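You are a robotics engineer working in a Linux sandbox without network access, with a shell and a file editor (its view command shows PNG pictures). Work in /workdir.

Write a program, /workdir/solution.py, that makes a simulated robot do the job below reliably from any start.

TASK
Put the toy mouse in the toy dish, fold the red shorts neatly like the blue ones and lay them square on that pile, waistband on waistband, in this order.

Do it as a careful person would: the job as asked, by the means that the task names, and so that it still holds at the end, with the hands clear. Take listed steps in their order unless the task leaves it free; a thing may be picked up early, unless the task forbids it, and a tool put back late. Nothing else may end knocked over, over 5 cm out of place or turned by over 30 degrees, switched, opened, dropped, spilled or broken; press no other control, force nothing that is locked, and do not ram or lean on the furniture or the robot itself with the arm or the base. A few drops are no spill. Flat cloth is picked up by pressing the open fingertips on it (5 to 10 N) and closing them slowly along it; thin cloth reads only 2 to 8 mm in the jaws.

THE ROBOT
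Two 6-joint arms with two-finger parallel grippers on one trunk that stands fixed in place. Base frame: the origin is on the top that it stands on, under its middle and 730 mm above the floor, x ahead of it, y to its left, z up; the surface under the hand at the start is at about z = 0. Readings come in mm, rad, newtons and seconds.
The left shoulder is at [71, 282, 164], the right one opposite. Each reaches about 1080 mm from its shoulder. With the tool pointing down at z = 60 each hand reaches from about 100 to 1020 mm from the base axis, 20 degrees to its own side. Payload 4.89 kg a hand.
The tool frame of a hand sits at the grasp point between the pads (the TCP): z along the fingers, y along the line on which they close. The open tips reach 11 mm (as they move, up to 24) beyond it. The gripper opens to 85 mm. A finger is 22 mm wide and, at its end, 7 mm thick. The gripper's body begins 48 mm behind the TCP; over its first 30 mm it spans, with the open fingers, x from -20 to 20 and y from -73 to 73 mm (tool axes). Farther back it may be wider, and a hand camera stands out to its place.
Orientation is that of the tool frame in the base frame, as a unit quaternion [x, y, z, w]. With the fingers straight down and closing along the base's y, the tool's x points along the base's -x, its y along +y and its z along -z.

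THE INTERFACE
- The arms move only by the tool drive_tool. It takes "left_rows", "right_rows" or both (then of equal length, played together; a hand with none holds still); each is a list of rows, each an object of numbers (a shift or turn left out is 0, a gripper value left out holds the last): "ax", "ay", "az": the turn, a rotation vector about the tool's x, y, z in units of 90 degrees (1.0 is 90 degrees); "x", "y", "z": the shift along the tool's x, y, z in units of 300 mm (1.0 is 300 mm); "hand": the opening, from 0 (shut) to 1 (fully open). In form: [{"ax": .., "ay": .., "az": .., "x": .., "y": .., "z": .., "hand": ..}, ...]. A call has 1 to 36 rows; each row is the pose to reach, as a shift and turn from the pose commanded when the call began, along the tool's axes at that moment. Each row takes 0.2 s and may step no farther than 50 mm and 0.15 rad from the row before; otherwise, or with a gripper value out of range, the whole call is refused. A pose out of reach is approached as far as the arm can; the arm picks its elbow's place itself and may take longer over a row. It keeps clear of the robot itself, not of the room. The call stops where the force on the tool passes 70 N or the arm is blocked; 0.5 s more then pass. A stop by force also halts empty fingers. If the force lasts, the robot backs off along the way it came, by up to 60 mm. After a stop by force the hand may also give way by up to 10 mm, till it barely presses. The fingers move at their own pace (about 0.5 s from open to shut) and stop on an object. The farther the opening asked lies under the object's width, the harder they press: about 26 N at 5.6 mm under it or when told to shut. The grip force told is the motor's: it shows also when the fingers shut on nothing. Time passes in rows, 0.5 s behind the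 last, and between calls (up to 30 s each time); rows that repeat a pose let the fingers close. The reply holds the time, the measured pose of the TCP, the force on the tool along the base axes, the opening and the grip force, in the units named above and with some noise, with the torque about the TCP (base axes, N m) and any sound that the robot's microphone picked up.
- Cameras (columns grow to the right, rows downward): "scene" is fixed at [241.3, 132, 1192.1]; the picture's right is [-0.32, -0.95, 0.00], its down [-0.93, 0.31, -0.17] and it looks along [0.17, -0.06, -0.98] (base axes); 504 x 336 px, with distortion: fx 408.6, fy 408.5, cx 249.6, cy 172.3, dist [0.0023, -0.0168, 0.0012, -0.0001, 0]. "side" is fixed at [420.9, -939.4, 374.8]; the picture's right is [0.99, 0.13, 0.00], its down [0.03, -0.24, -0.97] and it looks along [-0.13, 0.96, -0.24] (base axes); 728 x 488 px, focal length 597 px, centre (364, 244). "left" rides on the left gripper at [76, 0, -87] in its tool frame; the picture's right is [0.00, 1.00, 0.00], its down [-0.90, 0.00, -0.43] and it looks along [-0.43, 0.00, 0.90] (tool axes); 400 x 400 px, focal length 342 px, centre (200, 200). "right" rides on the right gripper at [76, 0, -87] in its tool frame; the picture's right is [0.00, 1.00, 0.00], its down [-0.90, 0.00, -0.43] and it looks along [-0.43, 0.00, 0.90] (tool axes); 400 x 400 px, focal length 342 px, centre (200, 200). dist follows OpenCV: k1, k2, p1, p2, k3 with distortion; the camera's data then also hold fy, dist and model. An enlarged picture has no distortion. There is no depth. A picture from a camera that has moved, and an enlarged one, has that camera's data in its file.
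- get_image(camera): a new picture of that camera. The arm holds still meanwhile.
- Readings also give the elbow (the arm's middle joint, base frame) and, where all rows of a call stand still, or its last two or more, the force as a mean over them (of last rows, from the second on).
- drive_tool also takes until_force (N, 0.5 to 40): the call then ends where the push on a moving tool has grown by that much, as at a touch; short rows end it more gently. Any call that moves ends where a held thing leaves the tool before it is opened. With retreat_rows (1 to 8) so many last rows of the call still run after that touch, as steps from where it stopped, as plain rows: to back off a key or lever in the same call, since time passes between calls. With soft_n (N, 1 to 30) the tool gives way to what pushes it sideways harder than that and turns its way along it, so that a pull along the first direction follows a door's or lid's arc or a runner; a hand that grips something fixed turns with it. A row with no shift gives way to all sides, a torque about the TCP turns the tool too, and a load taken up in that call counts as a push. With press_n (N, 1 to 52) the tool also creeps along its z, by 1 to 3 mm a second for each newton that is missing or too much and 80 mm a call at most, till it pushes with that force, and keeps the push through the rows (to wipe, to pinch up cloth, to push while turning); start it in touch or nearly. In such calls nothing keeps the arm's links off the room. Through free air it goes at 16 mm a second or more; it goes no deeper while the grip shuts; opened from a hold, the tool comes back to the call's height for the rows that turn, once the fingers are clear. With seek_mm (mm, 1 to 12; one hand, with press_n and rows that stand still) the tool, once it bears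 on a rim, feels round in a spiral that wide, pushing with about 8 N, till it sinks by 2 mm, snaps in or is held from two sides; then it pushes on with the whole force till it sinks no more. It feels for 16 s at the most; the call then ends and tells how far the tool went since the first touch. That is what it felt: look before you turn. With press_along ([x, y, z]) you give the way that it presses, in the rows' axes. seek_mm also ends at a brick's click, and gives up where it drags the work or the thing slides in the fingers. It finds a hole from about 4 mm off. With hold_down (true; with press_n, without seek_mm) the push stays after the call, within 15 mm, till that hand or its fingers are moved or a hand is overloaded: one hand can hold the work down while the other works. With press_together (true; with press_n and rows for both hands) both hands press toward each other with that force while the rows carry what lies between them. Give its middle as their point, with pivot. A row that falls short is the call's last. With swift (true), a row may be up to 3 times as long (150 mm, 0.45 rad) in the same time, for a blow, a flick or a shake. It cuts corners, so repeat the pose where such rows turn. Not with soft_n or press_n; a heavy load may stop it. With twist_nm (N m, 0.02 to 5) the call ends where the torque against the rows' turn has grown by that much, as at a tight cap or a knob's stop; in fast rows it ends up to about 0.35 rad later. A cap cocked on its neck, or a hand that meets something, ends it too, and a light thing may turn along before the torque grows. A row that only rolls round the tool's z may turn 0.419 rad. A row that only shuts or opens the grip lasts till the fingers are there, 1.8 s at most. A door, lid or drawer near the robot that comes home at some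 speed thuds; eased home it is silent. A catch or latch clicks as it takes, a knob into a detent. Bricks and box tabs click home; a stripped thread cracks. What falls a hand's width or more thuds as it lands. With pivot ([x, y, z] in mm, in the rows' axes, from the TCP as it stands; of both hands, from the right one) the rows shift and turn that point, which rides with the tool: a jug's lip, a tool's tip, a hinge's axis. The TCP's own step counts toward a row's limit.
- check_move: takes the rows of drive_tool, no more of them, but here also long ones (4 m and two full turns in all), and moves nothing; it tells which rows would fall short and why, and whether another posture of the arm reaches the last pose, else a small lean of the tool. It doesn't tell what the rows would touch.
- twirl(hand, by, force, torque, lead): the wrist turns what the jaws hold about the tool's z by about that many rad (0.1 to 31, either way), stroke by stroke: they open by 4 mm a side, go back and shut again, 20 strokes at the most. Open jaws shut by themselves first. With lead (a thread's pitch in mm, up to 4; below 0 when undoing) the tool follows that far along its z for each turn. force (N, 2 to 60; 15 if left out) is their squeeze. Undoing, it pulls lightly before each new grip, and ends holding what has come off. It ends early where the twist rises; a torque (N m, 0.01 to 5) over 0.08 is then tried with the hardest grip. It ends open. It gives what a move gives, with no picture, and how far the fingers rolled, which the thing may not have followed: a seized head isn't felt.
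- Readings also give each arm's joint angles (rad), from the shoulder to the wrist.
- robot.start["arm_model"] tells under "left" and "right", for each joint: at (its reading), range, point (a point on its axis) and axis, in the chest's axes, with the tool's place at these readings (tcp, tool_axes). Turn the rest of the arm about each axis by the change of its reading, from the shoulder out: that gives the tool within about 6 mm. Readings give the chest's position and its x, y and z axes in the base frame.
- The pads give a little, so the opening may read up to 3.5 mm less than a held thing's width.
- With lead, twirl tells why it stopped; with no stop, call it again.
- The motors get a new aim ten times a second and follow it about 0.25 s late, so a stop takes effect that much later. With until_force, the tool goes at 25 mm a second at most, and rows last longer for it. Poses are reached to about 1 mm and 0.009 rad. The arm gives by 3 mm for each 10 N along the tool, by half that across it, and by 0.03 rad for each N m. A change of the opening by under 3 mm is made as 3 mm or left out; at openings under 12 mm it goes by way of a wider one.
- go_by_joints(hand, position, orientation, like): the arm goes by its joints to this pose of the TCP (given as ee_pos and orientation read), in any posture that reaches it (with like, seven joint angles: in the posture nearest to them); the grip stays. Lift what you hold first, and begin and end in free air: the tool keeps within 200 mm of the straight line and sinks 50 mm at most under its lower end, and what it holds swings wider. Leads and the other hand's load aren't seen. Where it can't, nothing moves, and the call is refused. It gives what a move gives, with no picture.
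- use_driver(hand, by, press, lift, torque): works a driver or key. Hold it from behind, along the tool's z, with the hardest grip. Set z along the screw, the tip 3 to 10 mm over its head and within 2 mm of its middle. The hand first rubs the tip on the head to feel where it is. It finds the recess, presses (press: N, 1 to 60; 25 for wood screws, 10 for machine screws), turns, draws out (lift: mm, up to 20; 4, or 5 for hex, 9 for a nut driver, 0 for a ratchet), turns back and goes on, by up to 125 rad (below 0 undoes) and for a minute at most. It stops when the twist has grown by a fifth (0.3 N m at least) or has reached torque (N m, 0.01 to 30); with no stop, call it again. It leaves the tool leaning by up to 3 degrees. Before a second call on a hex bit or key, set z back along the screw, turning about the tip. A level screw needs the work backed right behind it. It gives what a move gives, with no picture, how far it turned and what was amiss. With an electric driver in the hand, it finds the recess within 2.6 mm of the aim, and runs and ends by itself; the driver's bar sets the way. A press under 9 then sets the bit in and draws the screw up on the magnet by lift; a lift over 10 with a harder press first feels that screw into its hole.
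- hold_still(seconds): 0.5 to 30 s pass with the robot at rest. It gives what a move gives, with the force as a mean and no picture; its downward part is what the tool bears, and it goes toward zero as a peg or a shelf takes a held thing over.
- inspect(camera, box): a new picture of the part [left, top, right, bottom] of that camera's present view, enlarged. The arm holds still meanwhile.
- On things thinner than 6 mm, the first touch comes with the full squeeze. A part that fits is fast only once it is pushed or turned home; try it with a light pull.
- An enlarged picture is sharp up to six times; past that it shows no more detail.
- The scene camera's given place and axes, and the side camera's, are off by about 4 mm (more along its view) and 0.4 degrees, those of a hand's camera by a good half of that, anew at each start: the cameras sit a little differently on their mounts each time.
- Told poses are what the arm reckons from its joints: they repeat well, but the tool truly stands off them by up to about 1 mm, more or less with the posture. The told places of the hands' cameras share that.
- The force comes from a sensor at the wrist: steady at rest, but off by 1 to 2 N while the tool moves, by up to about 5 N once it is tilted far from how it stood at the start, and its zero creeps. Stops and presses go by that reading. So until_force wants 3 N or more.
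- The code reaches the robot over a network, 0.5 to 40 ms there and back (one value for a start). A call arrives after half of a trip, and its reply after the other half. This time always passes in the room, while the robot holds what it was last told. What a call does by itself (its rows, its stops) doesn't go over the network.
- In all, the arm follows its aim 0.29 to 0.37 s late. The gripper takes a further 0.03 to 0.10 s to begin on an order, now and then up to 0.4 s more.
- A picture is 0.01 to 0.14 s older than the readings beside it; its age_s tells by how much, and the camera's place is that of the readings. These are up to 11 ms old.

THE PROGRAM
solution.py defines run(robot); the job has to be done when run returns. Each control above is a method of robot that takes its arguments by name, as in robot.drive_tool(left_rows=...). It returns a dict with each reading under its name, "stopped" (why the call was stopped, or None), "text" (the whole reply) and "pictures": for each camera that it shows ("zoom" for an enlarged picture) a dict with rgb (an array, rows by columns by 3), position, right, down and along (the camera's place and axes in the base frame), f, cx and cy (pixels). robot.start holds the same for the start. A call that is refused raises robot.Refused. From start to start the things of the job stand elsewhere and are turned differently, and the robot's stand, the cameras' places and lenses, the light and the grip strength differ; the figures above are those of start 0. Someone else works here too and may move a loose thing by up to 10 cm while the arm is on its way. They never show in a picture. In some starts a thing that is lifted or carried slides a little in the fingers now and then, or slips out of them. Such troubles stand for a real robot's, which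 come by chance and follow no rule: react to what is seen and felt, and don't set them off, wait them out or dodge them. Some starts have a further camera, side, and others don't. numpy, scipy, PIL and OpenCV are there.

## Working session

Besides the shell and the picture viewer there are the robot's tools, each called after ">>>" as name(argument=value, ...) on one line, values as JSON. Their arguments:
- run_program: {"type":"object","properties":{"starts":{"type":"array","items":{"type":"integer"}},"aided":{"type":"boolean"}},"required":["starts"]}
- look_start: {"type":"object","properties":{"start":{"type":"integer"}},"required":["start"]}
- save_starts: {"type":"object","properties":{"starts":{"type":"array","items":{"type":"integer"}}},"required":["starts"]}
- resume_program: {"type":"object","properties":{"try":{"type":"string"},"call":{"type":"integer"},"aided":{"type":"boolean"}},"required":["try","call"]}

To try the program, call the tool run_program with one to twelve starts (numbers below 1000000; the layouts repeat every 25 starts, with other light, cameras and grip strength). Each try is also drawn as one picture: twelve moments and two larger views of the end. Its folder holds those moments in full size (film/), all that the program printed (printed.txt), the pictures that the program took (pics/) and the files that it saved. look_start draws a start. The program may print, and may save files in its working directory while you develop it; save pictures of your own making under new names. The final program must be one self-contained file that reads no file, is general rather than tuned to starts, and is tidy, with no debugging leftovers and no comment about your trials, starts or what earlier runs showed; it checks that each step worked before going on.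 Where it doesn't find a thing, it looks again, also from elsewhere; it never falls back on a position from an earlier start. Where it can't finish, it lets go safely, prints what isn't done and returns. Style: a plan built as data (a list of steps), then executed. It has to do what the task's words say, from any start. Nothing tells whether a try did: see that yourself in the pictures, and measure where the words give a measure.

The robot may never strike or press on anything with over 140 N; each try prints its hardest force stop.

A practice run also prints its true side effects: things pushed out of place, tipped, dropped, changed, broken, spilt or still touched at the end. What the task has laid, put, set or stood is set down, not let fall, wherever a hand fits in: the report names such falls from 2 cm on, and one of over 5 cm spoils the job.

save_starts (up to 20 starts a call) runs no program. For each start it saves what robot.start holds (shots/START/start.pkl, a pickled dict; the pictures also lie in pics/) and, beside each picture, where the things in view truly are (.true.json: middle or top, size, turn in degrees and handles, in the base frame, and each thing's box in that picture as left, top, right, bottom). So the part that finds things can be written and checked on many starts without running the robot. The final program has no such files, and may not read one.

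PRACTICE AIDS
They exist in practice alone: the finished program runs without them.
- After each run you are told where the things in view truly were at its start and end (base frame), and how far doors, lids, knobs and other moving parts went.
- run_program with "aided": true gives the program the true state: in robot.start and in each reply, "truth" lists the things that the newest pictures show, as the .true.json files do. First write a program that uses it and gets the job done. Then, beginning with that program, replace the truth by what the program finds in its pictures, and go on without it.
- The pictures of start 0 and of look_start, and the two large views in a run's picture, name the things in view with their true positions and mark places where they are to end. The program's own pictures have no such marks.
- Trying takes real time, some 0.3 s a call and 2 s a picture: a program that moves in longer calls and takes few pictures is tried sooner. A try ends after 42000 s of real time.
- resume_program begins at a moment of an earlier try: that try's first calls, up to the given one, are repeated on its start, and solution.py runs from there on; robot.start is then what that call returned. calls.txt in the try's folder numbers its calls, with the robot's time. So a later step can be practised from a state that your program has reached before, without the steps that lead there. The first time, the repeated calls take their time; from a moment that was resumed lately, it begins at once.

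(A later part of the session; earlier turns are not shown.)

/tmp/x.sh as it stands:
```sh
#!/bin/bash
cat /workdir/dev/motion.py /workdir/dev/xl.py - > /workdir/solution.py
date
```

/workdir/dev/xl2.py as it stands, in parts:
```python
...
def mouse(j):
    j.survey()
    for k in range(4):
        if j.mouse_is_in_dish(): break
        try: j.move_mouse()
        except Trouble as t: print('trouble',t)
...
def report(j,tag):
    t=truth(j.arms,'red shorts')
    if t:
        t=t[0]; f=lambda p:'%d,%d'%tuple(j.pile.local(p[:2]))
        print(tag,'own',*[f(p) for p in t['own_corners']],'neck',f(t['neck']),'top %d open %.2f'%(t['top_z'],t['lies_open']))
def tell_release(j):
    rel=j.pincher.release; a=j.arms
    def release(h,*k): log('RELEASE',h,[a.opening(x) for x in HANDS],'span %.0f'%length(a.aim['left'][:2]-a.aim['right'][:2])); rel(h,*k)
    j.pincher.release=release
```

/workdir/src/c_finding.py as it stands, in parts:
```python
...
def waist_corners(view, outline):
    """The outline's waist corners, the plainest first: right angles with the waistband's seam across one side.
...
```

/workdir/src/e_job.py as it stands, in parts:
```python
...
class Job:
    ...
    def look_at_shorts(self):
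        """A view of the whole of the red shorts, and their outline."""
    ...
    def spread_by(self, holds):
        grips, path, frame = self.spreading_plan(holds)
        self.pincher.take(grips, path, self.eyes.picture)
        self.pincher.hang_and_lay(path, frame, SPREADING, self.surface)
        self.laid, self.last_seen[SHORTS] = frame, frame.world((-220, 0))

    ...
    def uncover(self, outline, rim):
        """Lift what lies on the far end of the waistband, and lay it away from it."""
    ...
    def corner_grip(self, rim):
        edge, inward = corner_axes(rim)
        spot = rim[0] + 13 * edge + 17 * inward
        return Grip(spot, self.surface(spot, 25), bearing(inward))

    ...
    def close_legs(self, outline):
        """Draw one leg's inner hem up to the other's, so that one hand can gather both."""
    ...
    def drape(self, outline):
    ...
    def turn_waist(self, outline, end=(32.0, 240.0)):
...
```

```bash
cd /workdir && cat src/b_eyes.py src/c_finding.py
```

```text
# ---------------------------------------------------------------------------- looking

CAMERA_AT = np.array([76.0, 0.0, -87.0])  # a hand's camera in its tool frame
CAMERA_AXES = np.array([[0.0, 1.0, 0.0], [-0.903, 0.0, -0.43], [-0.43, 0.0, 0.903]])  # right, down, along


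def project(picture, points):
    """Pixel positions of points in a picture, and their depths."""
    d = np.asarray(points, float) - picture["position"]
    depth = np.maximum(d @ np.asarray(picture["along"]), 1.0)
    x, y = d @ np.asarray(picture["right"]) / depth, d @ np.asarray(picture["down"]) / depth
    if picture.get("dist") is not None:
        k1, k2, p1, p2, k3 = picture["dist"]
        r = np.minimum(x * x + y * y, 1.5)
        bulge = 1 + k1 * r + k2 * r**2 + k3 * r**3
        x, y = x * bulge + 2 * p1 * x * y + p2 * (r + 2 * x * x), y * bulge + p1 * (r + 2 * y * y) + 2 * p2 * x * y
    fy = picture.get("fy") or picture["f"]
    return np.stack([picture["cx"] + picture["f"] * x, picture["cy"] + fy * y], -1) - 0.5, depth


def viewpoints(hand, target, height):
    """Poses from which the hand's camera looks at the target, and how far each is from straight above it."""
    outward = unit(target - BASE[hand])
    poses, offsets = [], []
    for shift, drop, turn in itertools.product((0, -90, 90, -180, -300, -420), (0, 70), range(0, 360, 20)):
        eye = np.r_[target + shift * outward, height - drop]
        along = unit(np.r_[target, 0.0] - eye)
        right = unit(np.cross(np.r_[heading(turn), 0.0], along))
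        axes = np.stack([right, np.cross(along, right), along], 1) @ CAMERA_AXES
        poses.append(pose_of(eye - axes @ CAMERA_AT, axes))
        offsets.append(abs(shift) + drop)
    return np.array(poses), np.array(offsets)


class Eyes:
    """Takes pictures, and marks in each what the arms hide."""

    def __init__(self, arms):
        self.arms = arms

    def picture(self, camera):
        picture = dict(self.arms.note(self.arms.robot.get_image(camera=camera))["pictures"][camera])
        return dict(picture, camera=camera, hidden=self.hidden(picture, camera))

    def enlarged(self, picture, target, half):
        """A sharper picture of the table round the target, from where the given one was just taken."""
        corners = [(*(target + half * np.array(d)), 0.0) for d in ((1, 0), (0, 1), (-1, 0), (0, -1))]
        pixels = project(picture, corners)[0]
        centre, size = pixels.mean(0), length(pixels - pixels.mean(0)).max()
        box = np.clip([centre - size, centre + size], 0, picture["hidden"].shape[::-1]).astype(int).ravel().tolist()
        zoom = dict(self.arms.note(self.arms.robot.inspect(camera=picture["camera"], box=box))["pictures"]["zoom"])
        return dict(zoom, camera=picture["camera"], hidden=self.hidden(zoom, picture["camera"]))

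    def hidden(self, picture, camera):
        mask = np.zeros(picture["rgb"].shape[:2], np.uint8)
        for hand in HANDS:
            now = self.arms.measured(hand)
            parts = list(zip(posture(hand, now)[0][0], LINK_RADII + 8))
            if hand == camera:
                _, y, z = tool_axes(now)[0].T
                gap = self.arms.opening(hand) / 2
                parts = parts[:5] + [(now[:3] + np.array([s * (gap + 6) * y - 14 * z, s * (gap + 12) * y - 64 * z]), 16)
                                     for s in (-1, 1)]
            for (a, b), radius in parts:
                pixels, depths = project(picture, np.linspace(a, b, int(length(b - a) / radius * 3) + 2))
                for (u, v), depth in zip(pixels, depths):
                    if depth > 40 and max(abs(u), abs(v)) < 5000:
                        cv2.circle(mask, (int(u), int(v)), int(picture["f"] * radius / depth), 1, -1)
        return mask

    def look(self, target, height, hands=HANDS, opening=85.0):
        """A picture of the target from above, by whichever hand gets the better view; the other one rests."""
        arms, choices = self.arms, []
        for hand in hands:
            poses, offsets = viewpoints(hand, np.asarray(target, float), height)
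            both = np.stack([poses if h == hand else np.tile(arms.rest(h), (len(poses), 1)) for h in HANDS], 1)
            roll = posture(hand, poses)[3]
            cost = (offsets + 0.25 * np.abs(roll - posture(hand, arms.aim[hand])[3])
                    + 0.1 * length(poses[:, :3] - arms.aim[hand][:3])
                    + 50 * misses(both).max(1) + 50 * np.maximum(np.abs(roll) - 150, 0))
            choices += [(cost[k], hand, poses[k]) for k in np.argsort(cost)[:3]]
        for _, hand, goal in sorted(choices, key=lambda choice: choice[0]):
            try:
                arms.travel({hand: goal, OTHER[hand]: arms.rest(OTHER[hand])}, {hand: opening})
            except Trouble:
                continue
            arms.grip({hand: opening})
            return self.picture(hand)
        raise Trouble("no view of the table at %s" % np.round(target))


class TopView:
    """Pictures laid flat on the table, in the axes of a frame: columns go across, rows along.

    Later pictures fill in what earlier ones do not show; height is a number or a function of the place."""

    def __init__(self, pictures, frame, half, height, grain=1.5):
        self.frame, self.grain = frame, grain
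        ticks = np.arange(-half, half, grain)
        self.low = ticks[0]
        self.ground = frame.world(np.stack(np.meshgrid(ticks, ticks), -1))
        shape = self.ground.shape[:2]
        points = np.dstack([self.ground, height(self.ground) if callable(height) else np.full(shape, height)])
        self.rgb, self.seen = np.zeros(shape + (3,), np.float32), np.zeros(shape, bool)
        for picture in pictures:
            pixels = project(picture, points)[0].astype(np.float32)
            shown = cv2.remap(1 - picture["hidden"], pixels, None, cv2.INTER_NEAREST) > 0
            colours = cv2.remap(picture["rgb"], pixels, None, cv2.INTER_LINEAR, borderMode=cv2.BORDER_REPLICATE)
            self.rgb[~self.seen] = colours[~self.seen] / 255
            self.seen |= shown
        hue, self.saturation, self.value = cv2.split(cv2.cvtColor(cv2.GaussianBlur(self.rgb, (0, 0), 0.7), cv2.COLOR_RGB2HSV))
        self.hue = (hue + 45) % 360 - 45

    def world(self, pixels):
        return self.frame.world(self.low + np.asarray(pixels, float) * self.grain)

    def pixels(self, points):
        return (self.frame.local(points) - self.low) / self.grain

    def filled(self, polygon):
        mask = np.zeros(self.seen.shape, np.uint8)
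        return cv2.fillPoly(mask, [np.round(self.pixels(polygon) * 8).astype(np.int32)], 1, shift=3) > 0

    def coloured(self, hues, saturation):
        return self.seen & (self.hue > hues[0]) & (self.hue < hues[1]) & (self.saturation > saturation) & (self.value > 0.06)

    def red(self):
        return self.coloured((-22, 15), 0.27)

    def blue(self):
        return self.coloured((165, 240), 0.1)

    def purple(self):
        return self.coloured((246, 305), 0.2)

    def warmth(self):
        """How far blue falls short of green: more on the wood than on the floor."""
        _, green, blue = cv2.split(cv2.GaussianBlur(self.rgb, (0, 0), 1.0))
        return (green - blue) / (green + 0.02)

    def yellow(self):
        red, green, blue = cv2.split(np.log(cv2.GaussianBlur(self.rgb, (0, 0), 0.8) + 0.02))
        yellowness, wood = 2 * green - red - blue, self.coloured((20, 40), 0.35)
        return self.coloured((32, 70), 0.25) & (yellowness > 0.2 + (np.median(yellowness[wood]) if wood.any() else 0.1))

    def patches(self, mask, least, bridge=3.0):
        """The outlines (world points) of the mask's patches of at least so many mm2, the largest first."""
        size = 2 * int(bridge / self.grain / 2) + 1
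        mask = cv2.morphologyEx(mask.astype(np.uint8), cv2.MORPH_CLOSE, np.ones((size, size), np.uint8))
        mask = cv2.morphologyEx(mask, cv2.MORPH_OPEN, np.ones((2, 2), np.uint8), anchor=(0, 0))
        contours = cv2.findContours(mask, cv2.RETR_EXTERNAL, cv2.CHAIN_APPROX_NONE)[0]
        contours = sorted(contours, key=cv2.contourArea, reverse=True)
        return [self.world(c[::-1, 0]) for c in contours if cv2.contourArea(c) * self.grain**2 >= least]

    def cut_off(self, outline):
        """The points at which the outline only ends because nothing more is seen."""
        unseen = cv2.dilate(np.pad(~self.seen, 1, constant_values=True).astype(np.uint8), np.ones((7, 7), np.uint8))[1:-1, 1:-1]
        return outline[self.sample(unseen, outline[None])[0] > 0]

    def sample(self, layer, points):
        return cv2.remap(layer, self.pixels(points).astype(np.float32), None, cv2.INTER_LINEAR)


# ---------------------------------------------------------------------------- finding things
# Outlines are arrays of table points that run anticlockwise.

# The folded shorts, across from the centre fold and along from the cross fold to the waistband.
FOLDED = np.array([(6, 9), (274, 0), (288, 25), (309, 170), (290, 201), (212, 202), (199, 271), (5, 273)], float)
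PILE_HEIGHT = 32.0
DISH_HEIGHT = 30.0
MOUSE_HEIGHT = 26.0
BAND_WIDTH = 35.0


def area(outline):
    return cv2.contourArea(np.float32(outline))


def middle(outline):
    m = cv2.moments(np.float32(outline))
    return np.array([m["m10"], m["m01"]]) / m["m00"]


def hull(points):
    return cv2.convexHull(np.float32(points))[:, 0].astype(float)


def depth_in(outline, points):
    """How far the points lie inside the outline's hull; outside it is below zero."""
    corners = hull(outline)
    inward = heading(bearing(np.roll(corners, -1, 0) - corners) + 90)
    return (np.asarray(points, float) @ inward.T - dot(corners, inward)).min(-1)


def evenly(outline, step):
    closed = np.vstack([outline, outline[:1]])
    run = np.r_[0, np.cumsum(length(np.diff(closed, axis=0)))]
    return np.stack([np.interp(np.arange(0, run[-1], step), run, c) for c in closed.T], 1)


def smooth(outline, blur=3.0):
    """The outline without its pixel steps, with a point each millimetre."""
    return evenly(gaussian_filter1d(evenly(outline, 1.0), blur, axis=0, mode="wrap"), 1.0)


def farthest(outline, yaw):
    return outline[np.argmax(outline @ heading(yaw))]


def box_of(outline):
    """The frame in the middle of the outline's smallest box, with 'across' on its long side, and the box's size."""
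    centre, size, yaw = cv2.minAreaRect(np.float32(outline))
    return Frame(centre, yaw if size[0] >= size[1] else yaw + 90), np.array(sorted(size, reverse=True))


def fit(pattern, points, starts):
    """The frame in which the pattern lies best on the points, and their mean distance from it."""
    dense = evenly(pattern, 1.5)
    tree, results = cKDTree(dense), []
    for frame in starts:
        for _ in range(40):
            gaps, nearest = tree.query(frame.local(points))
            weights = 1 / (1 + (gaps / (4 + np.median(gaps))) ** 2)
            a, b = (np.average(p, 0, weights) for p in (dense[nearest], points))
            spread = (weights[:, None] * (dense[nearest] - a)).T @ (points - b)
            yaw = bearing((spread[0, 0] + spread[1, 1], spread[0, 1] - spread[1, 0]))
            frame = Frame(b - Frame((0, 0), yaw).world(a), yaw)
        results.append((frame, gaps.mean()))
    return min(results, key=lambda result: result[1])


def pile_frame(outline):
    """The frame of the pile with this outline, or None if it has not the shape of folded shorts."""
    box = box_of(outline)[0]
    starts = [Frame(Frame(middle(outline), box.yaw + turn).world(-middle(FOLDED)), box.yaw + turn)
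              for turn in range(0, 360, 90)]
    frame, gap = fit(FOLDED, evenly(outline, 5.0), starts)
    return frame if gap < 6.5 else None


def mouse_frame(outline):
    """The frame in the middle of the mouse's body, with 'across' from head to tail."""
    m = cv2.moments(np.float32(outline))
    return Frame(middle(outline), bearing((m["mu20"] - m["mu02"], 2 * m["mu11"])) / 2)


def table_points(view, near):
    """The rim of the bare wood that the view shows round the given place."""
    warmth = cv2.medianBlur(view.warmth(), 5)
    woodlike = view.coloured((16, 50), 0.15)
    close = woodlike & (length(view.ground - near) < 260)
    if close.sum() * view.grain**2 < 10000:
        return np.empty((0, 2))
    wood = woodlike & (warmth > np.median(warmth[close]) - 0.07)
    wood = cv2.morphologyEx(wood.astype(np.uint8), cv2.MORPH_OPEN, np.ones((3, 3), np.uint8), iterations=int(12 / view.grain))
    patches = [p for p in view.patches(wood, 8000) if length(p - near).min() < 260 or depth_in(p, near) > 0]
    return hull(np.vstack(patches)) if patches else np.empty((0, 2))


def angles_of(outline, reach):
    """The inside angle at each point of a smooth outline, between the points so far before and after it."""
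    return (bearing(np.roll(outline, reach, 0) - outline) - bearing(np.roll(outline, -reach, 0) - outline)) % 360


def seam_strength(view, corner, edge, side):
    """How plainly the waistband's seam shows beside a corner: as a thin dark line in even cloth, parallel to the edge."""
    shade, strength = np.log(view.value + 0.03), 0.0
    across, along = np.meshgrid(np.arange(6.0, 52.0), np.arange(5.0, 19.0))
    for skew in (-0.2, -0.1, 0.0, 0.1, 0.2):
        rows = view.sample(shade, corner + (across + skew * (along - 11))[..., None] * side + along[..., None] * edge)
        profile = np.median(rows, 0)
        for k in np.flatnonzero(np.abs(across[0] - BAND_WIDTH) < 8.5):
            depth = np.percentile(np.minimum(rows[:, k - 5], rows[:, k + 5]) - rows[:, k], 30)
            uneven = np.abs(rows[:, :k - 5] - np.median(rows[:, :k - 5])).mean() + abs(profile[k - 7] - profile[k + 7]) / 2
            strength = max(strength, min(depth, 0.28 - depth) / (uneven + 0.03))
    return strength


def waist_corners(view, outline):
    """The outline's waist corners, the plainest first: right angles with the waistband's seam across one side.

    Each is given as the outline from there on, running the way of the waistband."""
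    angles, bends, found = angles_of(outline, 24), angles_of(outline, 10), []
    for k in np.flatnonzero((angles == minimum_filter1d(angles, 48, mode="wrap")) & (angles < 125)):
        for way in (1, -1):
            run = (k + way * np.arange(len(outline))) % len(outline)
            rim = outline[run]
            edge, side = unit(rim[30] - rim[6]), unit(rim[-30] - rim[-6])
            square = np.exp(-((abs(wrap(bearing(edge) - bearing(side))) - 90) / 40) ** 2)
            if bends[run[-40:]].max() < 210:
                found.append((square * seam_strength(view, rim[0], edge, side), rim))
    corners = []
    for strength, rim in sorted(found, key=lambda pair: -pair[0]):
        if strength > 0.6 and all(120 < length(rim[0] - other[0]) < 420 for other in corners):
            corners.append(rim)
    return corners[:2]


def corner_axes(rim):
    """Unit vectors along the first edge of a rim that starts at a corner, and from that edge into the cloth."""
    edge, side = unit(rim[30] - rim[6]), unit(rim[-30] - rim[-6])
    return edge, unit(side - dot(side, edge) * edge)


def spread_marks(outline, yaw):
    """Of shorts that lie spread with the waist toward yaw: the waist corners and the inner hem corners, left first."""
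    waist = np.array([farthest(outline, yaw + turn) for turn in (38, -38)])
    local = Frame(waist.mean(0), bearing(waist[0] - waist[1]) - 90).local(outline)
    crotch = np.argmax(np.where((np.abs(local[:, 1]) < 90) & (local[:, 0] < -150), local[:, 0], -np.inf))
    hems = []
    for side in (1, -1):
        run = (crotch - side * np.arange(300)) % len(outline)
        hems.append(outline[run[np.argmax(local[run] @ (-1.0, -side))]])
    return waist, np.array(hems)
```

```bash
cd /workdir && cat src/d_handling.py
```

```text
# ---------------------------------------------------------------------------- handling cloth

class Grip(NamedTuple):
    """Where a hand pinches cloth. At an edge it slants and drifts inward, so that a finger gets under it."""
    spot: np.ndarray
    height: float
    yaw: float
    opening: float = 42.0
    slant: float = 0.0
    drift: float = 0.0


def edge_grip(point, height, inward, bite=36.0):
    return Grip(point + heading(inward) * (bite - 14) / 2, height, inward, bite + 14, 12.0, 0.3)


def touching(p, opening):
    """The pose in which the fingertips, so far open, stand round p's place and just touch its height."""
    x, y, z = tool_axes(p)[0].T
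    return raised(p, 11 * abs(x[2]) + (opening / 2 + 7) * abs(y[2])) + np.r_[z * tip_shortfall(opening), 0, 0, 0]


def carry_path(grips, ways):
    """The best path down to the grips (keys 0 and 1), up (key 2) and on through the ways; the jaws may face either way."""
    count, paths = 3 + max(len(way) for way in ways.values()), []
    for flips in itertools.product((0.0, 180.0), repeat=len(grips)):
        keys, slants = {hand: np.tile(Arms.rest(hand), (count, 1)) for hand in HANDS}, {}
        for (hand, grip), flip in zip(grips.items(), flips):
            down = pose(grip.spot, grip.height, grip.yaw)
            keys[hand] = np.array([raised(down, 110), down, raised(down, 25)] + list(ways[hand])) + [0, 0, 0, flip, 0, 0]
            slants[1, hand] = -grip.slant if flip else grip.slant
        paths.append(Path(np.stack([keys[hand] for hand in HANDS], 1), slants))
    return min(paths, key=lambda path: path.cost)


class Pincher:
    """Pinches cloth up, carries it and lets it go."""

    PRESS = 7.0
    LEAST_HELD = 1.3

    def __init__(self, arms):
        self.arms = arms

    def holds(self, hand):
        return self.LEAST_HELD < self.arms.opening(hand) < 24

    def take(self, grips, path, look):
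        """Go to the grips and pinch them; look(hand) is called just before that hand closes."""
        if path.miss > MAX_MISS:
            raise Trouble("the arms cannot make that move with the shorts")
        self.arms.travel(dict(zip(HANDS, path.keys[0])), {hand: grip.opening for hand, grip in grips.items()})
        self.pinch(grips, self.counted(path.keys[1:2])[0], look)

    def counted(self, poses):
        """The poses with their yaws shifted by whole turns to begin where the hands are."""
        poses = np.array(poses)
        poses[:, :, 3] += 360 * np.round(([self.arms.aim[hand][3] for hand in HANDS] - poses[0, :, 3]) / 360)
        return poses

    def pinch(self, grips, poses, look):
        """From above the grips: press the open fingertips on the cloth, close them along it and lift."""
        arms, posed = self.arms, dict(zip(HANDS, poses))

        def at(hand, opening):
            grip = grips[hand]
            return touching(posed[hand], opening) + np.r_[heading(grip.yaw) * grip.drift * (grip.opening - opening), 0, 0, 0, 0]

        wide = {hand: grip.opening for hand, grip in grips.items()}
        unloaded = {hand: arms.force(hand)[2] for hand in grips}
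        arms.move({hand: [raised(at(hand, wide[hand]), z) if hand in grips else posed[hand] for z in (40, 4)]
                   for hand in HANDS}, wide, step=36)
        for hand in grips:
            look(hand)
        for _ in range(4):
            arms.play({hand: [arms.aim[hand]] * 2 for hand in grips}, wide, press_n=self.PRESS)
            if all(arms.force(hand)[2] - unloaded[hand] > 3 for hand in grips):
                break
        else:
            raise Trouble("the fingertips met nothing to pinch")
        count = int(np.ceil((max(wide.values()) - 17) / 7))
        closing = {hand: np.linspace(wide[hand], 17, count + 1)[1:] for hand in grips}
        arms.play({hand: [arms.aim[hand] + at(hand, o) - at(hand, wide[hand]) for o in closing[hand]] for hand in grips},
                  closing, press_n=self.PRESS)
        arms.play({hand: [raised(arms.aim[hand], z) for z in (2.5, 5, 9, 25)] for hand in grips}, dict.fromkeys(grips, 0.0))
        self.check(grips)

    def check(self, hands):
        for hand in hands:
            if not self.holds(hand):
                raise Trouble("the %s hand has no hold of the shorts" % hand)

    def carry(self, path, first, last, held, step=42.0):
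        """Follow the path from one of its keys to another."""
        self.arms.follow(self.counted(path.poses[path.marks[first]:path.marks[last] + 1]), step=step)
        self.check(held)

    def tauten(self, lay):
        """Draw the hands apart, step by step, until the cloth between them pulls; gives their distance."""
        arms = self.arms
        line = arms.aim["left"][:2] - arms.aim["right"][:2]
        span, apart = length(line), np.r_[unit(line) / 2, 0, 0, 0, 0]

        def pull():
            return dot(arms.force("right") - arms.force("left"), apart[:3])

        def widen(by, **options):
            arms.move({"left": [loosened(arms.aim["left"] + by * apart)], "right": [loosened(arms.aim["right"] - by * apart)]},
                      **options)
            return length(arms.aim["left"][:2] - arms.aim["right"][:2])

        slack = pull()
        if span < lay.taut - 45:
            span = widen(lay.taut - 35 - span, until_force=7.0)
        while pull() - slack < lay.pull and span < lay.taut + 60:
            span = widen(5.0 if pull() - slack > lay.pull / 2 else 11.0)
            self.check(HANDS)
        return span

    def hang_and_lay(self, path, frame, lay, surface):
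        """With both hands holding: lift the cloth, draw it taut, lay it down and let go."""
        self.carry(path, 2, 5, HANDS)
        self.arms.move(laying(self.arms.aim, frame, lay, self.tauten(lay), surface))
        self.check(HANDS)
        self.release(HANDS)

    def release(self, hands, away=(0.0, 0.0)):
        """Open the jaws and draw them up out of the cloth."""
        arms = self.arms
        arms.grip(dict.fromkeys(hands, 32.0))
        arms.play({hand: [arms.aim[hand] + s * np.r_[away, 70, 0, 0, 0] for s in (0.2, 0.55, 1)] for hand in hands})


class Lay(NamedTuple):
    """How cloth that hangs between the hands is drawn down onto the table along a frame's 'across'."""
    taut: float    # their distance once the cloth is taut, about
    pull: float    # the force that tells so
    share: float   # how much of that distance lies to the left of the frame's origin
    course: list   # across, and height


def lifting(grips, frame, lay):
    """Ways that lift cloth from two grips until it hangs, turned part of the way to the frame."""
    left, right = grips["left"].spot, grips["right"].spot
    centre, yaw, span = (left + right) / 2, bearing(left - right), length(left - right)
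    shift, turn = frame.world((lay.course[0][0], 0.0)) - centre, wrap(frame.yaw + 90 - yaw)
    ways = {hand: [] for hand in HANDS}
    for up, on in ((0.2, 0.0), (0.85, 0.1), (1.0, 0.25)):
        for hand, side in zip(HANDS, (0.5, -0.5)):
            spot = centre + on * shift + side * max(span - 10, 180) * heading(yaw + on * turn)
            askew = wrap(2 * (yaw + (0 if grips[hand].slant else 90) - grips[hand].yaw)) / 2
            ways[hand].append(pose(spot, up * lay.course[0][1], grips[hand].yaw + askew + on * turn))
    return ways


def laying(hanging, frame, lay, span, surface):
    """Ways from the hands' poses with the cloth hanging between them, through the lay's course."""
    line = hanging["left"][:2] - hanging["right"][:2]
    turn, ways = wrap(frame.yaw + 90 - bearing(line)), {}
    for i, (hand, share) in enumerate(zip(HANDS, (lay.share, lay.share - 1))):
        floor = surface(frame.world((0.0, share * span)), 20.0)
        ways[hand] = [pose(frame.world((across, share * span)), max(z, floor + (z + 3 * lay.course[-1][1]) / 4),
                           hanging[hand][3] + turn) for across, z in lay.course]
    centre, goal = (hanging["left"] + hanging["right"]) / 2, (ways["left"][0] + ways["right"][0]) / 2
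    between = [{hand: pose((centre + s * (goal - centre))[:2] + side * span * heading(bearing(line) + s * turn),
                           centre[2] + s * (goal - centre)[2], hanging[hand][3] + s * turn)
                for hand, side in zip(HANDS, (0.5, -0.5))} for s in (0.0, 0.25, 0.5, 0.75)]
    return {hand: [poses[hand] for poses in between] + ways[hand] for hand in HANDS}


def hanging_path(grips, frame, lay, surface):
    up = lifting(grips, frame, lay)
    down = laying({hand: up[hand][-1] for hand in HANDS}, frame, lay, lay.taut, surface)
    return carry_path(grips, {hand: up[hand] + down[hand] for hand in HANDS})
```

```bash
cd /workdir && cat src/e_job.py; cat dev/xl2.py dev/x.sh
```

```text
# ---------------------------------------------------------------------------- the job

class Thing(NamedTuple):
    """What to look for: its colour, least area (mm2), height, and the camera's height for a good look."""
    name: str
    colour: Callable
    least: float
    height: float
    look_from: float


PILE = Thing("pile of blue shorts", TopView.blue, 20000, 28.0, 560.0)
DISH = Thing("toy dish", TopView.yellow, 1200, 27.0, 480.0)
MOUSE = Thing("toy mouse", TopView.purple, 350, 30.0, 480.0)
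SHORTS = Thing("red shorts", TopView.red, 12000, 6.0, 700.0)
SEARCH_SPOTS = np.array([(450, 0), (450, 400), (750, 300), (450, -400), (750, -200), (700, 650), (300, 800)], float)

# The room that the spread shorts take up: across from the waistband's middle, and along the waistband.
SPREAD = np.array([(20, -195), (20, 195), (-460, 260), (-460, -260)], float)
SPREADING = Lay(335.0, 3.5, 0.5, [(-500, 540), (-495, 470), (-415, 415), (-80, 80), (-30, 35), (0, 16)])
DRAPING = Lay(425.0, 2.0, 0.0, [(310, 356), (280, 281), (60, 78), (0, 15)])
UNCOVERING = [(15, 25, 100), (20, 130, 90), (15, 195, 25)]  # along the waistband, away from it, and height
TURNING = [(-205, 86), (-75, 176), (25, 136), (100, 76)]     # along the pile, and height
LEG_GAP = 15.0
NECK_OPENING = 54.0
HEM_SPOT = (57.0, 157.0)  # where the hand that holds the inner hems ends up, on the pile


class Job:
    """What is known of the table, and the steps of the job."""

    def __init__(self, robot):
        self.arms = Arms(robot)
        self.eyes = Eyes(self.arms)
        self.pincher = Pincher(self.arms)
        self.last_seen = {}
        self.table = np.array([BASE["left"], BASE["right"], (0.0, 0.0)])
        self.pile = self.dish = self.mouse = None

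    # ------------------------------------------------------------------------ looking round

    def overview(self):
        view = TopView([self.eyes.picture("scene")], Frame((450, 100), 0), 900, 10.0, 3.0)
        for patch in view.patches(view.red(), SHORTS.least)[:1]:
            self.table = hull(np.vstack([self.table, table_points(view, middle(patch))]))
        return view

    def hints(self, thing, view):
        """Where the view shows something of the thing's colour, the likeliest place first."""
        spots = [middle(hull(patch)) for patch in view.patches(thing.colour(view), thing.least / 4)]
        return sorted(spots, key=lambda spot: depth_in(self.table, spot) < 0)[:2]

    def places_to_look(self, thing):
        if thing in self.last_seen:
            yield self.last_seen[thing]
        self.arms.travel({hand: Arms.rest(hand) for hand in HANDS})
        yield from self.hints(thing, self.overview())
        yield from SEARCH_SPOTS

    def seek(self, thing, judge):
        """Look down on the thing until it shows whole; gives what the judge makes of the view and its outline."""
        for spot in self.places_to_look(thing):
            for _ in range(3):
                try:
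                    picture = self.eyes.look(spot, thing.look_from)
                except Trouble:
                    break
                view = TopView([picture], Frame(spot, 0), 0.75 * thing.look_from, thing.height)
                patches = view.patches(thing.colour(view), thing.least)
                self.table = hull(np.vstack([self.table, table_points(view, spot)]))
                patches = [patch for patch in patches if depth_in(self.table, middle(hull(patch))) > -20]
                if not patches:
                    break
                centre = middle(hull(patches[0]))
                off_centre, spot = length(centre - spot), centre
                if off_centre < 0.2 * thing.look_from:
                    found = judge(picture, view, patches[0])
                    if found is not None:
                        self.last_seen[thing] = centre
                        return found
        raise Trouble("the %s was not found" % thing.name)

    def survey(self):
        view = self.overview()
        for thing in (PILE, DISH, MOUSE, SHORTS):
            for spot in self.hints(thing, view)[:1]:
                self.last_seen[thing] = spot
        self.find_dish()
        self.find_pile()

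    def find_pile(self):
        self.pile = self.seek(PILE, lambda picture, view, outline: pile_frame(outline))

    def find_dish(self):
        self.dish = self.seek(DISH, lambda picture, view, outline: self.dish_in(view, outline))

    @staticmethod
    def dish_in(view, outline):
        """The dish's rim, from all the yellow that lies round a patch of it."""
        parts = [p for p in view.patches(view.yellow(), 150) if length(p - middle(hull(outline))).max() < 150]
        rim = hull(np.vstack(parts + [outline]))
        return rim if np.abs(box_of(rim)[1] - (150, 110)).max() < 25 else None

    def surface(self, spot, margin=0.0):
        """The height of what lies under a spot: the pile, the dish's floor or the table."""
        if cv2.pointPolygonTest(np.float32(self.pile.world(FOLDED)), tuple(map(float, spot)), True) > -margin:
            return PILE_HEIGHT
        return 4.0 if depth_in(self.dish, spot) > 0 else 0.0

    # ------------------------------------------------------------------------ the mouse

    def mouse_in(self, picture, spot):
        """The mouse's frame, if the picture shows it near the spot."""
        for _ in range(2):
            view = TopView([picture], Frame(spot, 0), 130, self.surface(spot) + 0.55 * MOUSE_HEIGHT, 1.0)
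            body = cv2.morphologyEx(view.purple().astype(np.uint8), cv2.MORPH_OPEN, np.ones((5, 5), np.uint8))
            patches = view.patches(body, MOUSE.least, bridge=8.0)
            if not patches:
                return None
            mouse = mouse_frame(hull(patches[0]))
            spot = mouse.origin
        return mouse

    def find_mouse(self):
        self.mouse = self.seek(MOUSE, lambda picture, view, outline: self.mouse_in(picture, middle(outline)))

    def mouse_plan(self):
        """The hand, and its poses at the mouse and in the dish; it leans the same way in both, as little as it can."""
        choices, dish = [], box_of(self.dish)[0]
        for hand in HANDS:
            picks, places, costs = [], [], []
            for flip, pitch, slant, turn in itertools.product((0, 180), (0, -12, 12, -24, 24, -36, 36), (0, -12, 12),
                                                              range(0, 360, 15)):
                for poses, spot, yaw in ((picks, self.mouse.origin, self.mouse.yaw + 90 + flip),
                                         (places, dish.origin, dish.yaw + 90 + turn)):
                    poses.append(pose(spot, self.surface(spot) + 1, yaw, Frame((0, 0), yaw).world((slant, pitch))))
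                costs.append(abs(pitch) + 3 * abs(slant) + 3 * abs(np.sin(np.radians(turn))))
            costs, resting = np.array(costs), np.tile(Arms.rest(OTHER[hand]), (len(costs), 1))
            for poses in (np.array(picks), np.array(places)):
                for lift in (0, 110):
                    pair = [raised(poses, lift), resting][::1 if hand == "left" else -1]
                    costs += 20 * misses(np.stack(pair, 1)).max(1)
                roll = np.abs(posture(hand, poses)[3])
                costs += 0.02 * roll + 20 * np.maximum(roll - 150, 0)
            best = np.argmin(costs)
            choices.append((costs[best], hand, picks[best], places[best]))
        cost, hand, pick, place = min(choices, key=lambda choice: choice[0])
        if cost > 20 * MAX_MISS:
            raise Trouble("no hand reaches both the mouse and the dish")
        return hand, pick, place

    def hover(self, hand, goal, opening=None):
        """Bring one hand above a pose, and give that pose with its yaw as the hand now counts it."""
        self.arms.travel({hand: raised(goal, 110), OTHER[hand]: Arms.rest(OTHER[hand])},
                         None if opening is None else {hand: opening})
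        return raised(self.arms.aim[hand], -110)

    def move_mouse(self):
        arms = self.arms
        for _ in range(3):
            hand, pick, place = self.mouse_plan()
            pick = self.hover(hand, touching(pick, 21.0), 58.0)
            before, self.mouse = self.mouse, self.mouse_in(self.eyes.picture(hand), self.mouse.origin)
            if self.mouse is None:
                raise Trouble("the mouse is no longer where it lay")
            if length(self.mouse.origin - before.origin) < 7 and abs(wrap(2 * (self.mouse.yaw - before.yaw))) < 40:
                break
        arms.move({hand: [raised(pick, 25)]})
        arms.move({hand: [pick]}, step=5.0, until_force=8.0)
        arms.grip({hand: 15.0})
        arms.move({hand: [raised(arms.aim[hand], 70)]}, step=24.0)
        if arms.opening(hand) < 17:
            raise Trouble("the jaws missed the mouse")
        place = self.hover(hand, touching(place, 21.0))
        place = self.over_dish(hand, place)
        arms.move({hand: [raised(place, 35)]})
        arms.move({hand: [raised(place, -3)]}, step=5.0, until_force=4.0)
        arms.grip({hand: 46.0})
        arms.move({hand: [raised(arms.aim[hand], 90)]}, step=30.0)
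        self.last_seen[MOUSE] = place[:2]

    def over_dish(self, hand, place):
        """Make sure with the mouse in hand that the dish is still below, and follow it if it is not."""
        view = TopView([self.eyes.picture(hand)], Frame(place[:2], 0), 260, DISH.height)
        if (view.yellow() & ~view.filled(self.dish)).sum() * view.grain**2 < 1500 < view.yellow().sum() * view.grain**2:
            return place
        view = TopView([self.eyes.look(place[:2], 560.0, (hand,), 15.0)], Frame(place[:2], 0), 300, DISH.height)
        rims = [self.dish_in(view, patch) for patch in view.patches(view.yellow(), DISH.least)[:1]]
        if rims and rims[0] is not None:
            place[:2] += middle(rims[0]) - middle(self.dish)
            self.dish, self.last_seen[DISH] = rims[0], middle(rims[0])
        return self.hover(hand, place)

    def mouse_is_in_dish(self):
        self.find_mouse()
        if length(self.mouse.origin - middle(self.dish)) > 200:
            return False
        self.find_dish()
        return depth_in(self.dish, self.mouse.origin) > 18

    # ------------------------------------------------------------------------ spreading

    def relief(self, places):
        """How high cloth lies at these places."""
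        return SHORTS.height + PILE_HEIGHT * np.clip(1 + depth_in(self.pile.world(FOLDED), places) / 40, 0, 1)

    def look_at_shorts(self):
        """A view of the whole of the red shorts, and their outline."""
        def judge(picture, view, outline):
            centre, pictures = middle(hull(outline)), [picture]
            half = length(outline - centre).max() + 25
            if half < 240:
                pictures.insert(0, self.eyes.enlarged(picture, centre, half))
            for _ in range(4):
                view = TopView(pictures, Frame(centre, 0), half + 80, self.relief, 1.0)
                outline = view.patches(view.red(), 0)[0]
                cut = view.cut_off(outline)
                if not len(cut):
                    return view, smooth(outline, 2.0)
                pictures.append(self.eyes.look(cut[len(cut) // 2], SHORTS.look_from - 60))
            return None
        return self.seek(SHORTS, judge)

    def clear_places(self):
        """Frames in which the shorts have room to lie spread beside the pile, with what speaks against each."""
        places, posts = [], np.array([BASE["left"], BASE["right"], (0.0, 0.0)])
        necks = self.pile.world(list(itertools.product(range(120, 600, 20), range(-500, 100, 20))))
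        for turn in range(-40, 41, 10):
            axes = Frame((0, 0), self.pile.yaw + turn)

            def overlap(points, margin):
                return np.maximum(depth_in(SPREAD, axes.local(points - necks[:, None])).max(1) + margin, 0)

            cost = (4 * np.maximum(15 - depth_in(self.table, necks[:, None] + axes.world(SPREAD)).min(1), 0)
                    + 3 * overlap(self.dish, 35) + 2 * overlap(posts, 140)
                    + 0.4 * overlap(evenly(self.pile.world(FOLDED), 30), 15) + 0.4 * abs(turn))
            for hand, spots in (("left", necks + axes.world((-430, 0))), ("right", necks)):
                cost += np.maximum(np.abs(length(spots - BASE[hand]) - 560) - 270, 0)
            places += [(cost[k], Frame(necks[k], axes.yaw)) for k in np.argsort(cost)[:40:8]]
        return sorted(places, key=lambda place: place[0])

    def spreading_plan(self, holds):
        """Grips, path and place for spreading the shorts from two holds, such that they can be taken up again."""
        plans = []
        for cost, frame in self.clear_places()[:14]:
            if plans and cost + 10 > min(plan[0] for plan in plans):
                break
            hands = HANDS if frame.local(holds[0].spot)[1] > frame.local(holds[1].spot)[1] else HANDS[::-1]
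            grips = dict(zip(hands, holds))
            path = hanging_path(grips, frame, SPREADING, self.surface)
            later = self.draping_plan(frame.world((-440, 0)), frame.world((10, 0)))[1]
            plans.append((cost + 10 * (max(path.miss - 6, 0) + max(later.miss - 6, 0)), grips, path, frame))
        return min(plans, key=lambda plan: plan[0])[1:]

    def spread_by(self, holds):
        grips, path, frame = self.spreading_plan(holds)
        self.pincher.take(grips, path, self.eyes.picture)
        self.pincher.hang_and_lay(path, frame, SPREADING, self.surface)
        self.laid, self.last_seen[SHORTS] = frame, frame.world((-220, 0))

    def draw(self, grip, way):
        """Pinch cloth with the hand that is better placed, take it through the way and let it go."""
        paths = {hand: carry_path({hand: grip}, {hand: way}) for hand in HANDS}
        hand = min(HANDS, key=lambda hand: paths[hand].cost)
        self.pincher.take({hand: grip}, paths[hand], self.eyes.picture)
        self.pincher.carry(paths[hand], 2, 2 + len(way), [hand])
        self.pincher.release([hand])

    def uncover(self, outline, rim):
        """Lift what lies on the far end of the waistband, and lay it away from it."""
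        edge, inward = corner_axes(rim)
        tip = farthest(outline, bearing(edge + 0.3 * inward))
        into = bearing(middle(outline) - tip)
        spot = tip + 28 * heading(into)
        way = [pose(spot + along * edge + away * inward, z, into + 90) for along, away, z in UNCOVERING]
        self.draw(Grip(spot, self.surface(spot, 25), into + 90), way)

    def corner_grip(self, rim):
        edge, inward = corner_axes(rim)
        spot = rim[0] + 13 * edge + 17 * inward
        return Grip(spot, self.surface(spot, 25), bearing(inward))

    # ------------------------------------------------------------------------ leg on leg

    def hem_frame(self):
        return Frame(self.pile.world(HEM_SPOT), self.pile.yaw - 5)

    def close_legs(self, outline):
        """Draw one leg's inner hem up to the other's, so that one hand can gather both."""
        waist, hems = spread_marks(outline, self.laid.yaw)
        up = unit(waist.mean(0) - hems.mean(0))
        moved = int(dot(hems[1] - hems[0], up) > 0)
        outward = bearing(up) + (90 if moved == 0 else -90)
        point = hems[moved] + 22 * up
        grip = edge_grip(point, self.surface(point, 10), outward, 28.0)
        goal = grip.spot + hems[1 - moved] - hems[moved] + LEG_GAP * heading(outward)
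        self.draw(grip, [pose(goal, self.surface(goal, 20) + z, outward) for z in (25, 8)])

    def draping_plan(self, hems, neck, gap=20.0):
        """Grips on the centre line and their path: the left hand gathers both inner hems, the right takes the waistband."""
        up = unit(neck - hems)
        grips = {hand: Grip(spot, self.surface(spot, 25), bearing(up) + 90, opening)
                 for hand, spot, opening in zip(HANDS, (hems + 25 * up, neck - 22 * up), (min(gap + 52, 85.0), NECK_OPENING))}
        return grips, hanging_path(grips, self.hem_frame(), DRAPING, self.surface)

    def drape(self, outline):
        waist, hems = spread_marks(outline, self.laid.yaw)
        down = unit(hems.mean(0) - waist.mean(0))
        shorter = hems.mean(0) - down * abs(dot(hems[0] - hems[1], down)) / 2
        band = outline[np.abs((outline - waist.mean(0)) @ heading(bearing(down) + 90)) < 25]
        neck = waist.mean(0) + down * np.median((band[(band - waist.mean(0)) @ down < 120] - waist.mean(0)) @ down)
        grips, path = self.draping_plan(shorter, neck, abs(dot(hems[0] - hems[1], heading(bearing(down) + 90))))
        self.pincher.take(grips, path, self.eyes.picture)
        self.pincher.hang_and_lay(path, self.hem_frame(), DRAPING, self.surface)
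        self.last_seen[SHORTS] = self.pile.world((150, -50))

    # ------------------------------------------------------------------------ the waist over the legs

    def turn_waist(self, outline, end=(32.0, 240.0)):
        pile, grips, ways = self.pile, {}, {}
        corners = [farthest(outline, pile.yaw + turn) for turn in (-135, -55)]
        band = Frame(corners[0], bearing(corners[1] - corners[0]))
        level = np.abs(band.local(outline)[:, 1] - 18) < 6
        for hand, side, across, bite in zip(HANDS, (1, -1), (end[0], end[0] + 148), (30.0, 36.0)):
            point = farthest(outline[level], band.yaw + 90 + 90 * side)
            grips[hand] = grip = edge_grip(point, self.surface(point, 10), band.yaw + 90 - 80 * side, bite)
            start = pile.local(grip.spot)
            ways[hand] = [pose(pile.world((np.interp(w, (-250, 100), (start[0], across)), w)), z,
                               grip.yaw + side * np.interp(w, (-250, 100), (0, 140))) for w, z in TURNING]
        path = carry_path(grips, ways)
        self.pincher.take(grips, path, self.eyes.picture)
        self.pincher.carry(path, 2, 2 + len(TURNING), HANDS, step=35.0)
        self.pincher.release(["right"], pile.axes.T @ (25.0, -30.0))
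        yaw = self.arms.aim["left"][3]
        self.arms.move({"left": [pose(pile.world((end[0], end[1] - 45)), 68, yaw), pose(pile.world(end), 48, yaw)],
                        "right": [loosened(raised(self.arms.aim["right"], 60))] * 2}, step=30.0)
        self.pincher.check(["left"])
        self.pincher.release(["left"])
        self.last_seen[SHORTS] = pile.world((155, 135))

# ---- experiment helpers
import time,pickle,sys
np.set_printoptions(precision=1, suppress=True, linewidth=200)
A=lambda *a: np.array(a,float)
T0=time.time(); D={}; LOG=open('log.txt','w')
def log(*a): print(*a,file=LOG,flush=True)
def truth(a,name): return [t for t in a.readings.get('truth',[]) if t['name']==name]
def red(a,F,out=print):
    t=truth(a,'red shorts')
    if t:
        t=t[0]; f=lambda p:np.r_[F.local(p[:2]),p[2]].round().astype(int).tolist()
        out('red: own',[f(p) for p in t['own_corners']],'neck',f(t['neck']),'top',t['top_z'],'open',t['lies_open'])
def variant(robot):
    p=robot.start.get('pictures') or {}
    return {'scene':1,'zoom':2,'side':3}.get(next(iter(p),None),0)
def keep(name,obj): pickle.dump(obj,open(name+'.pkl','wb'))
def watch(j):
    "log every call, keep every picture"
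    a=j.arms; note=a.note; D['pics']=[]; D['job']={}; n=[0]
    def noted(r):
        note(r); n[0]+=1; f=sys._getframe(1); names=[]
        while f and f.f_code.co_name!='run': names.append(f.f_code.co_name); f=f.f_back
        names=[x for x in names if x not in('play','follow','move','<lambda>')]
        log(n[0],'t%.1f(%d)'%(a.readings['time_s'],time.time()-T0),'<'.join(names[:3]),(r.get('stopped') or '')[:60],*[f"| {h[0]} {a.measured(h).round().astype(int).tolist()} F{a.force(h)} o{a.opening(h)}" for h in HANDS])
        return r
    a.note=noted
    for name in('picture','enlarged'):
        def wrapped(*args,fn=getattr(j.eyes,name)):
            p=fn(*args); f=sys._getframe(1); names=[]
            while f and f.f_code.co_name!='run': names.append(f.f_code.co_name); f=f.f_back
            t=truth(a,'red shorts')
            D['pics'].append(dict(p,call=n[0],by=names,truth=t[0] if t else None))
            if j.pile: red(a,j.pile,log)
            return p
        setattr(j.eyes,name,wrapped)
def done(j):
    D.update(pile=j.pile and (j.pile.origin,j.pile.yaw),dish=j.dish,table=j.table); keep('data',D)
    print('real %d s'%(time.time()-T0))
def run(robot):
    import traceback
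    j=Job(robot); watch(j)
    try: body(j,j.arms)
    except Exception as t:
        log(traceback.format_exc()); print('FAILED',repr(t)[:150],[f.name for f in traceback.extract_tb(t.__traceback__)][2:])
    done(j)
def mouse(j):
    j.survey()
    for k in range(4):
        if j.mouse_is_in_dish(): break
        try: j.move_mouse()
        except Trouble as t: print('trouble',t)
ORIGINS=np.array([[569, 349], [509, 372], [419, 344], [515, 484], [204, 228], [212, 402], [528, 333], [537, 326], [391, 193], [257, 248], [340, 263], [536, 417], [521, 448], [498, 372], [466, 410], [430, 400], [388, 332], [505, 467], [258, 190], [411, 224], [481, 509], [311, 807], [320, 178], [414, 193], [339, 188]])
def layout(j): return int(np.argmin(length(ORIGINS-j.pile.origin)))
def report(j,tag):
    t=truth(j.arms,'red shorts')
    if t:
        t=t[0]; f=lambda p:'%d,%d'%tuple(j.pile.local(p[:2]))
        print(tag,'own',*[f(p) for p in t['own_corners']],'neck',f(t['neck']),'top %d open %.2f'%(t['top_z'],t['lies_open']))
def tell_release(j):
    rel=j.pincher.release; a=j.arms
    def release(h,*k): log('RELEASE',h,[a.opening(x) for x in HANDS],'span %.0f'%length(a.aim['left'][:2]-a.aim['right'][:2])); rel(h,*k)
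    j.pincher.release=release
#!/bin/bash
cat /workdir/src/[a-y]_*.py /workdir/dev/xl2.py - > /workdir/solution.py
mkdir -p /tmp/smoke; cd /tmp/smoke; python3 -c "
import sys,runpy;sys.path.insert(0,'/workdir/dev')
from fake import Fake
runpy.run_path('/workdir/solution.py')['run'](Fake(4))" 2>&1 | tail -3 | cut -c1-300
python3 -m pyflakes /workdir/solution.py 2>/dev/null | grep -i undefined
date
```

```bash
cd /workdir && cat dev/all.py dev/views.py dev/pinches.py dev/lg.sh; dev/x.sh <<'E'
def body(j,a):
    mouse(j); tell_release(j)
    view,outline=j.look_at_shorts(); j.uncover(outline,waist_corners(view,outline)[0])
    view,outline=j.look_at_shorts(); j.spread_by([j.corner_grip(r) for r in waist_corners(view,outline)])
    view,outline=j.look_at_shorts(); report(j,'spread'); j.close_legs(outline)
    view,outline=j.look_at_shorts(); j.drape(outline)
    view,outline=j.look_at_shorts(); report(j,'drape'); j.turn_waist(outline)
    view,outline=j.look_at_shorts(); report(j,'end')
E
```

```text
import sys,glob,pickle,json,os
sys.path.insert(0,'/workdir/dev')
from mont import *
from geo import loadpic
from lay2 import L
from fake import Fake
exec(''.join(open(f).read() for f in sorted(glob.glob('/workdir/src/[a-y]_*.py'))))
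np.set_printoptions(precision=1, suppress=True, linewidth=160)
def img(v): return (v.rgb[...,::-1]*255).astype(np.uint8).copy()
def draw(im,v,P,c=(0,255,0),closed=True,t=1): cv2.polylines(im,[np.round(v.pixels(P)*8).astype(np.int32)],closed,c,t,cv2.LINE_AA,3)
def mark(im,v,p,c=(0,255,0),r=4): cv2.circle(im,tuple(np.round(v.pixels(p)).astype(int).tolist()),r,c,1,cv2.LINE_AA)
def save(ims,cols,labels=None,size=None,name='a'): cv2.imwrite(f'/workdir/v/{name}.png',mont([i[::-1].copy() for i in ims],cols,labels,size))
def PF(s): return Frame(L[s]['o'],L[s]['yaw'])
def load(run,s): return pickle.load(open(f'/workdir/runs/{run:03d}_start{s}/data.pkl','rb'))
def CF(s):
    "the heap's corner frame in a layout"
    a=np.array([(110,-107),(212,-25),(150,60),(15,-4)],float); b=L[s]['own'][:,:2]
    m=(a-a.mean(0)).T@(b-b.mean(0)); yaw=bearing((m[0,0]+m[1,1],m[0,1]-m[1,0]))
    return Frame(b.mean(0)-Frame((0,0),yaw).world(a.mean(0)),yaw)
def stub(s):
    j=Job(Fake(s)); l=L[s]; j.overview(); j.arms.travel({h:Arms.rest(h) for h in HANDS})
    fs=[f for f in sorted(glob.glob(f'/workdir/runs/*_start{s}/data.pkl'))[::-1] if int(f.split('/')[3][:3])>=24]
    if fs: j.table=pickle.load(open(fs[0],'rb'))['table']
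    j.pile=PF(s); j.dish=Frame(l['dish'],l['dyaw']).world([(-75,-55),(75,-55),(75,55),(-75,55)])
    return j
def views(run,s):
    d=load(run,s); j=Job.__new__(Job); j.pile=Frame(*d['pile']); j.dish=d['dish']; j.table=d['table']; groups=[]
    for p in d['pics']:
        if 'look_at_shorts' not in p['by']: continue
        if 'judge' not in p['by']: groups.append([p])
        elif p['f']>400: groups[-1].insert(0,p)
        else: groups[-1].append(p)
    return j,groups
def starts(run): return sorted(int(f.split('start')[1]) for f in glob.glob(f'/workdir/runs/{run:03d}_start*'))
def shorts_view(j,g):
    t=[p['truth'] for p in g if p['truth']]; t=t[0] if t else None
    v=TopView(g,Frame(j.pile.world((150,-150)),0),600,j.relief,3); o=v.patches(v.red(),0)[0]; c=middle(hull(o))
    v=TopView(g,Frame(c,0),length(o-c).max()+105,j.relief,1.0)
    return v,smooth(v.patches(v.red(),0)[0],2.0),t
# views.py RUN [cols] : every shorts view of every start of a run, in the pile's frame
exec(open('/workdir/dev/all.py').read())
def _views(run,s):
    d=load(run,s); j=Job.__new__(Job); j.pile=Frame(*d['pile']); j.dish=d['dish']; j.table=d['table']; groups=[]
    for p in d['pics']:
        if 'look_at_shorts' not in p['by']: continue
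        if 'judge' not in p['by']: groups.append([p])
        elif p['f']>400: groups[-1].insert(0,p)
        else: groups[-1].append(p)
    return j,groups
def _starts(run): return sorted(int(f.split('start')[1]) for f in glob.glob(f'/workdir/runs/{run:03d}_start*'))
if __name__=='__main__':
    run=int(sys.argv[1]); pick=[int(x) for x in sys.argv[2].split(',')]; cols=int(sys.argv[3]); half=float(sys.argv[4]) if len(sys.argv)>4 else 330
    ims=[];lab=[]
    for k in pick:
      for s in starts(run):
        j,G=views(run,s)
        if k>=len(G): continue
        g=G[k]; t=[p['truth'] for p in g if p['truth']]; t=t[0] if t else None
        v=TopView(g,Frame(j.pile.world((150,-150)),0),600,j.relief,3); c=middle(hull(v.patches(v.red(),0)[0]))
        v=TopView(g,Frame(c,j.pile.yaw-90),half,j.relief,2*half/(1800//cols if cols>2 else 700)); im=img(v); im[~v.seen]//=2
        draw(im,v,j.pile.world([(0,0),(317,0),(317,278),(0,278)]),(255,255,255))
        if t:
            for q in t['own_corners']: mark(im,v,q[:2])
            mark(im,v,t['neck'][:2],(255,255,0))
        ims.append(im); lab.append(f"{s}:{k}")
    save(ims,cols,lab)
# pinches.py RUN STEP cols [starts]: the hand pictures at the pinches of a step
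exec(open('/workdir/dev/all.py').read())
run=int(sys.argv[1]); ims=[];lab=[]
for s in (map(int,sys.argv[4].split(',')) if len(sys.argv)>4 else starts(run)):
    for p in load(run,s)['pics']:
        if sys.argv[2] in p['by'] and 'look_at_shorts' not in p['by']: ims.append(p['rgb'][::-1,:,::-1][:300]); lab.append(f"{s} {p['camera']} {p['call']}")
cols=int(sys.argv[3]); w=min(400,1800//cols); save(ims,cols,lab,(w,w*3//4))
#!/bin/bash
# lg.sh RUN START PATTERN : log lines, shortened
grep -E "$3" /workdir/runs/$(printf %03d $1)_start$2/log.txt | sed -E 's/t[0-9.]+\([0-9]+\) //; s/stopped in row ([0-9]+) \((.)[a-z]* hand\)[^|]*/STOP\1\2 /; s/, /,/g; s/ +/ /g' | cut -c1-${4:-190}
FAILED Trouble('the toy dish was not found') ['mouse', 'survey', 'find_dish', 'seek']
real 2 s
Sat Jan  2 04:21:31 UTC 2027
```

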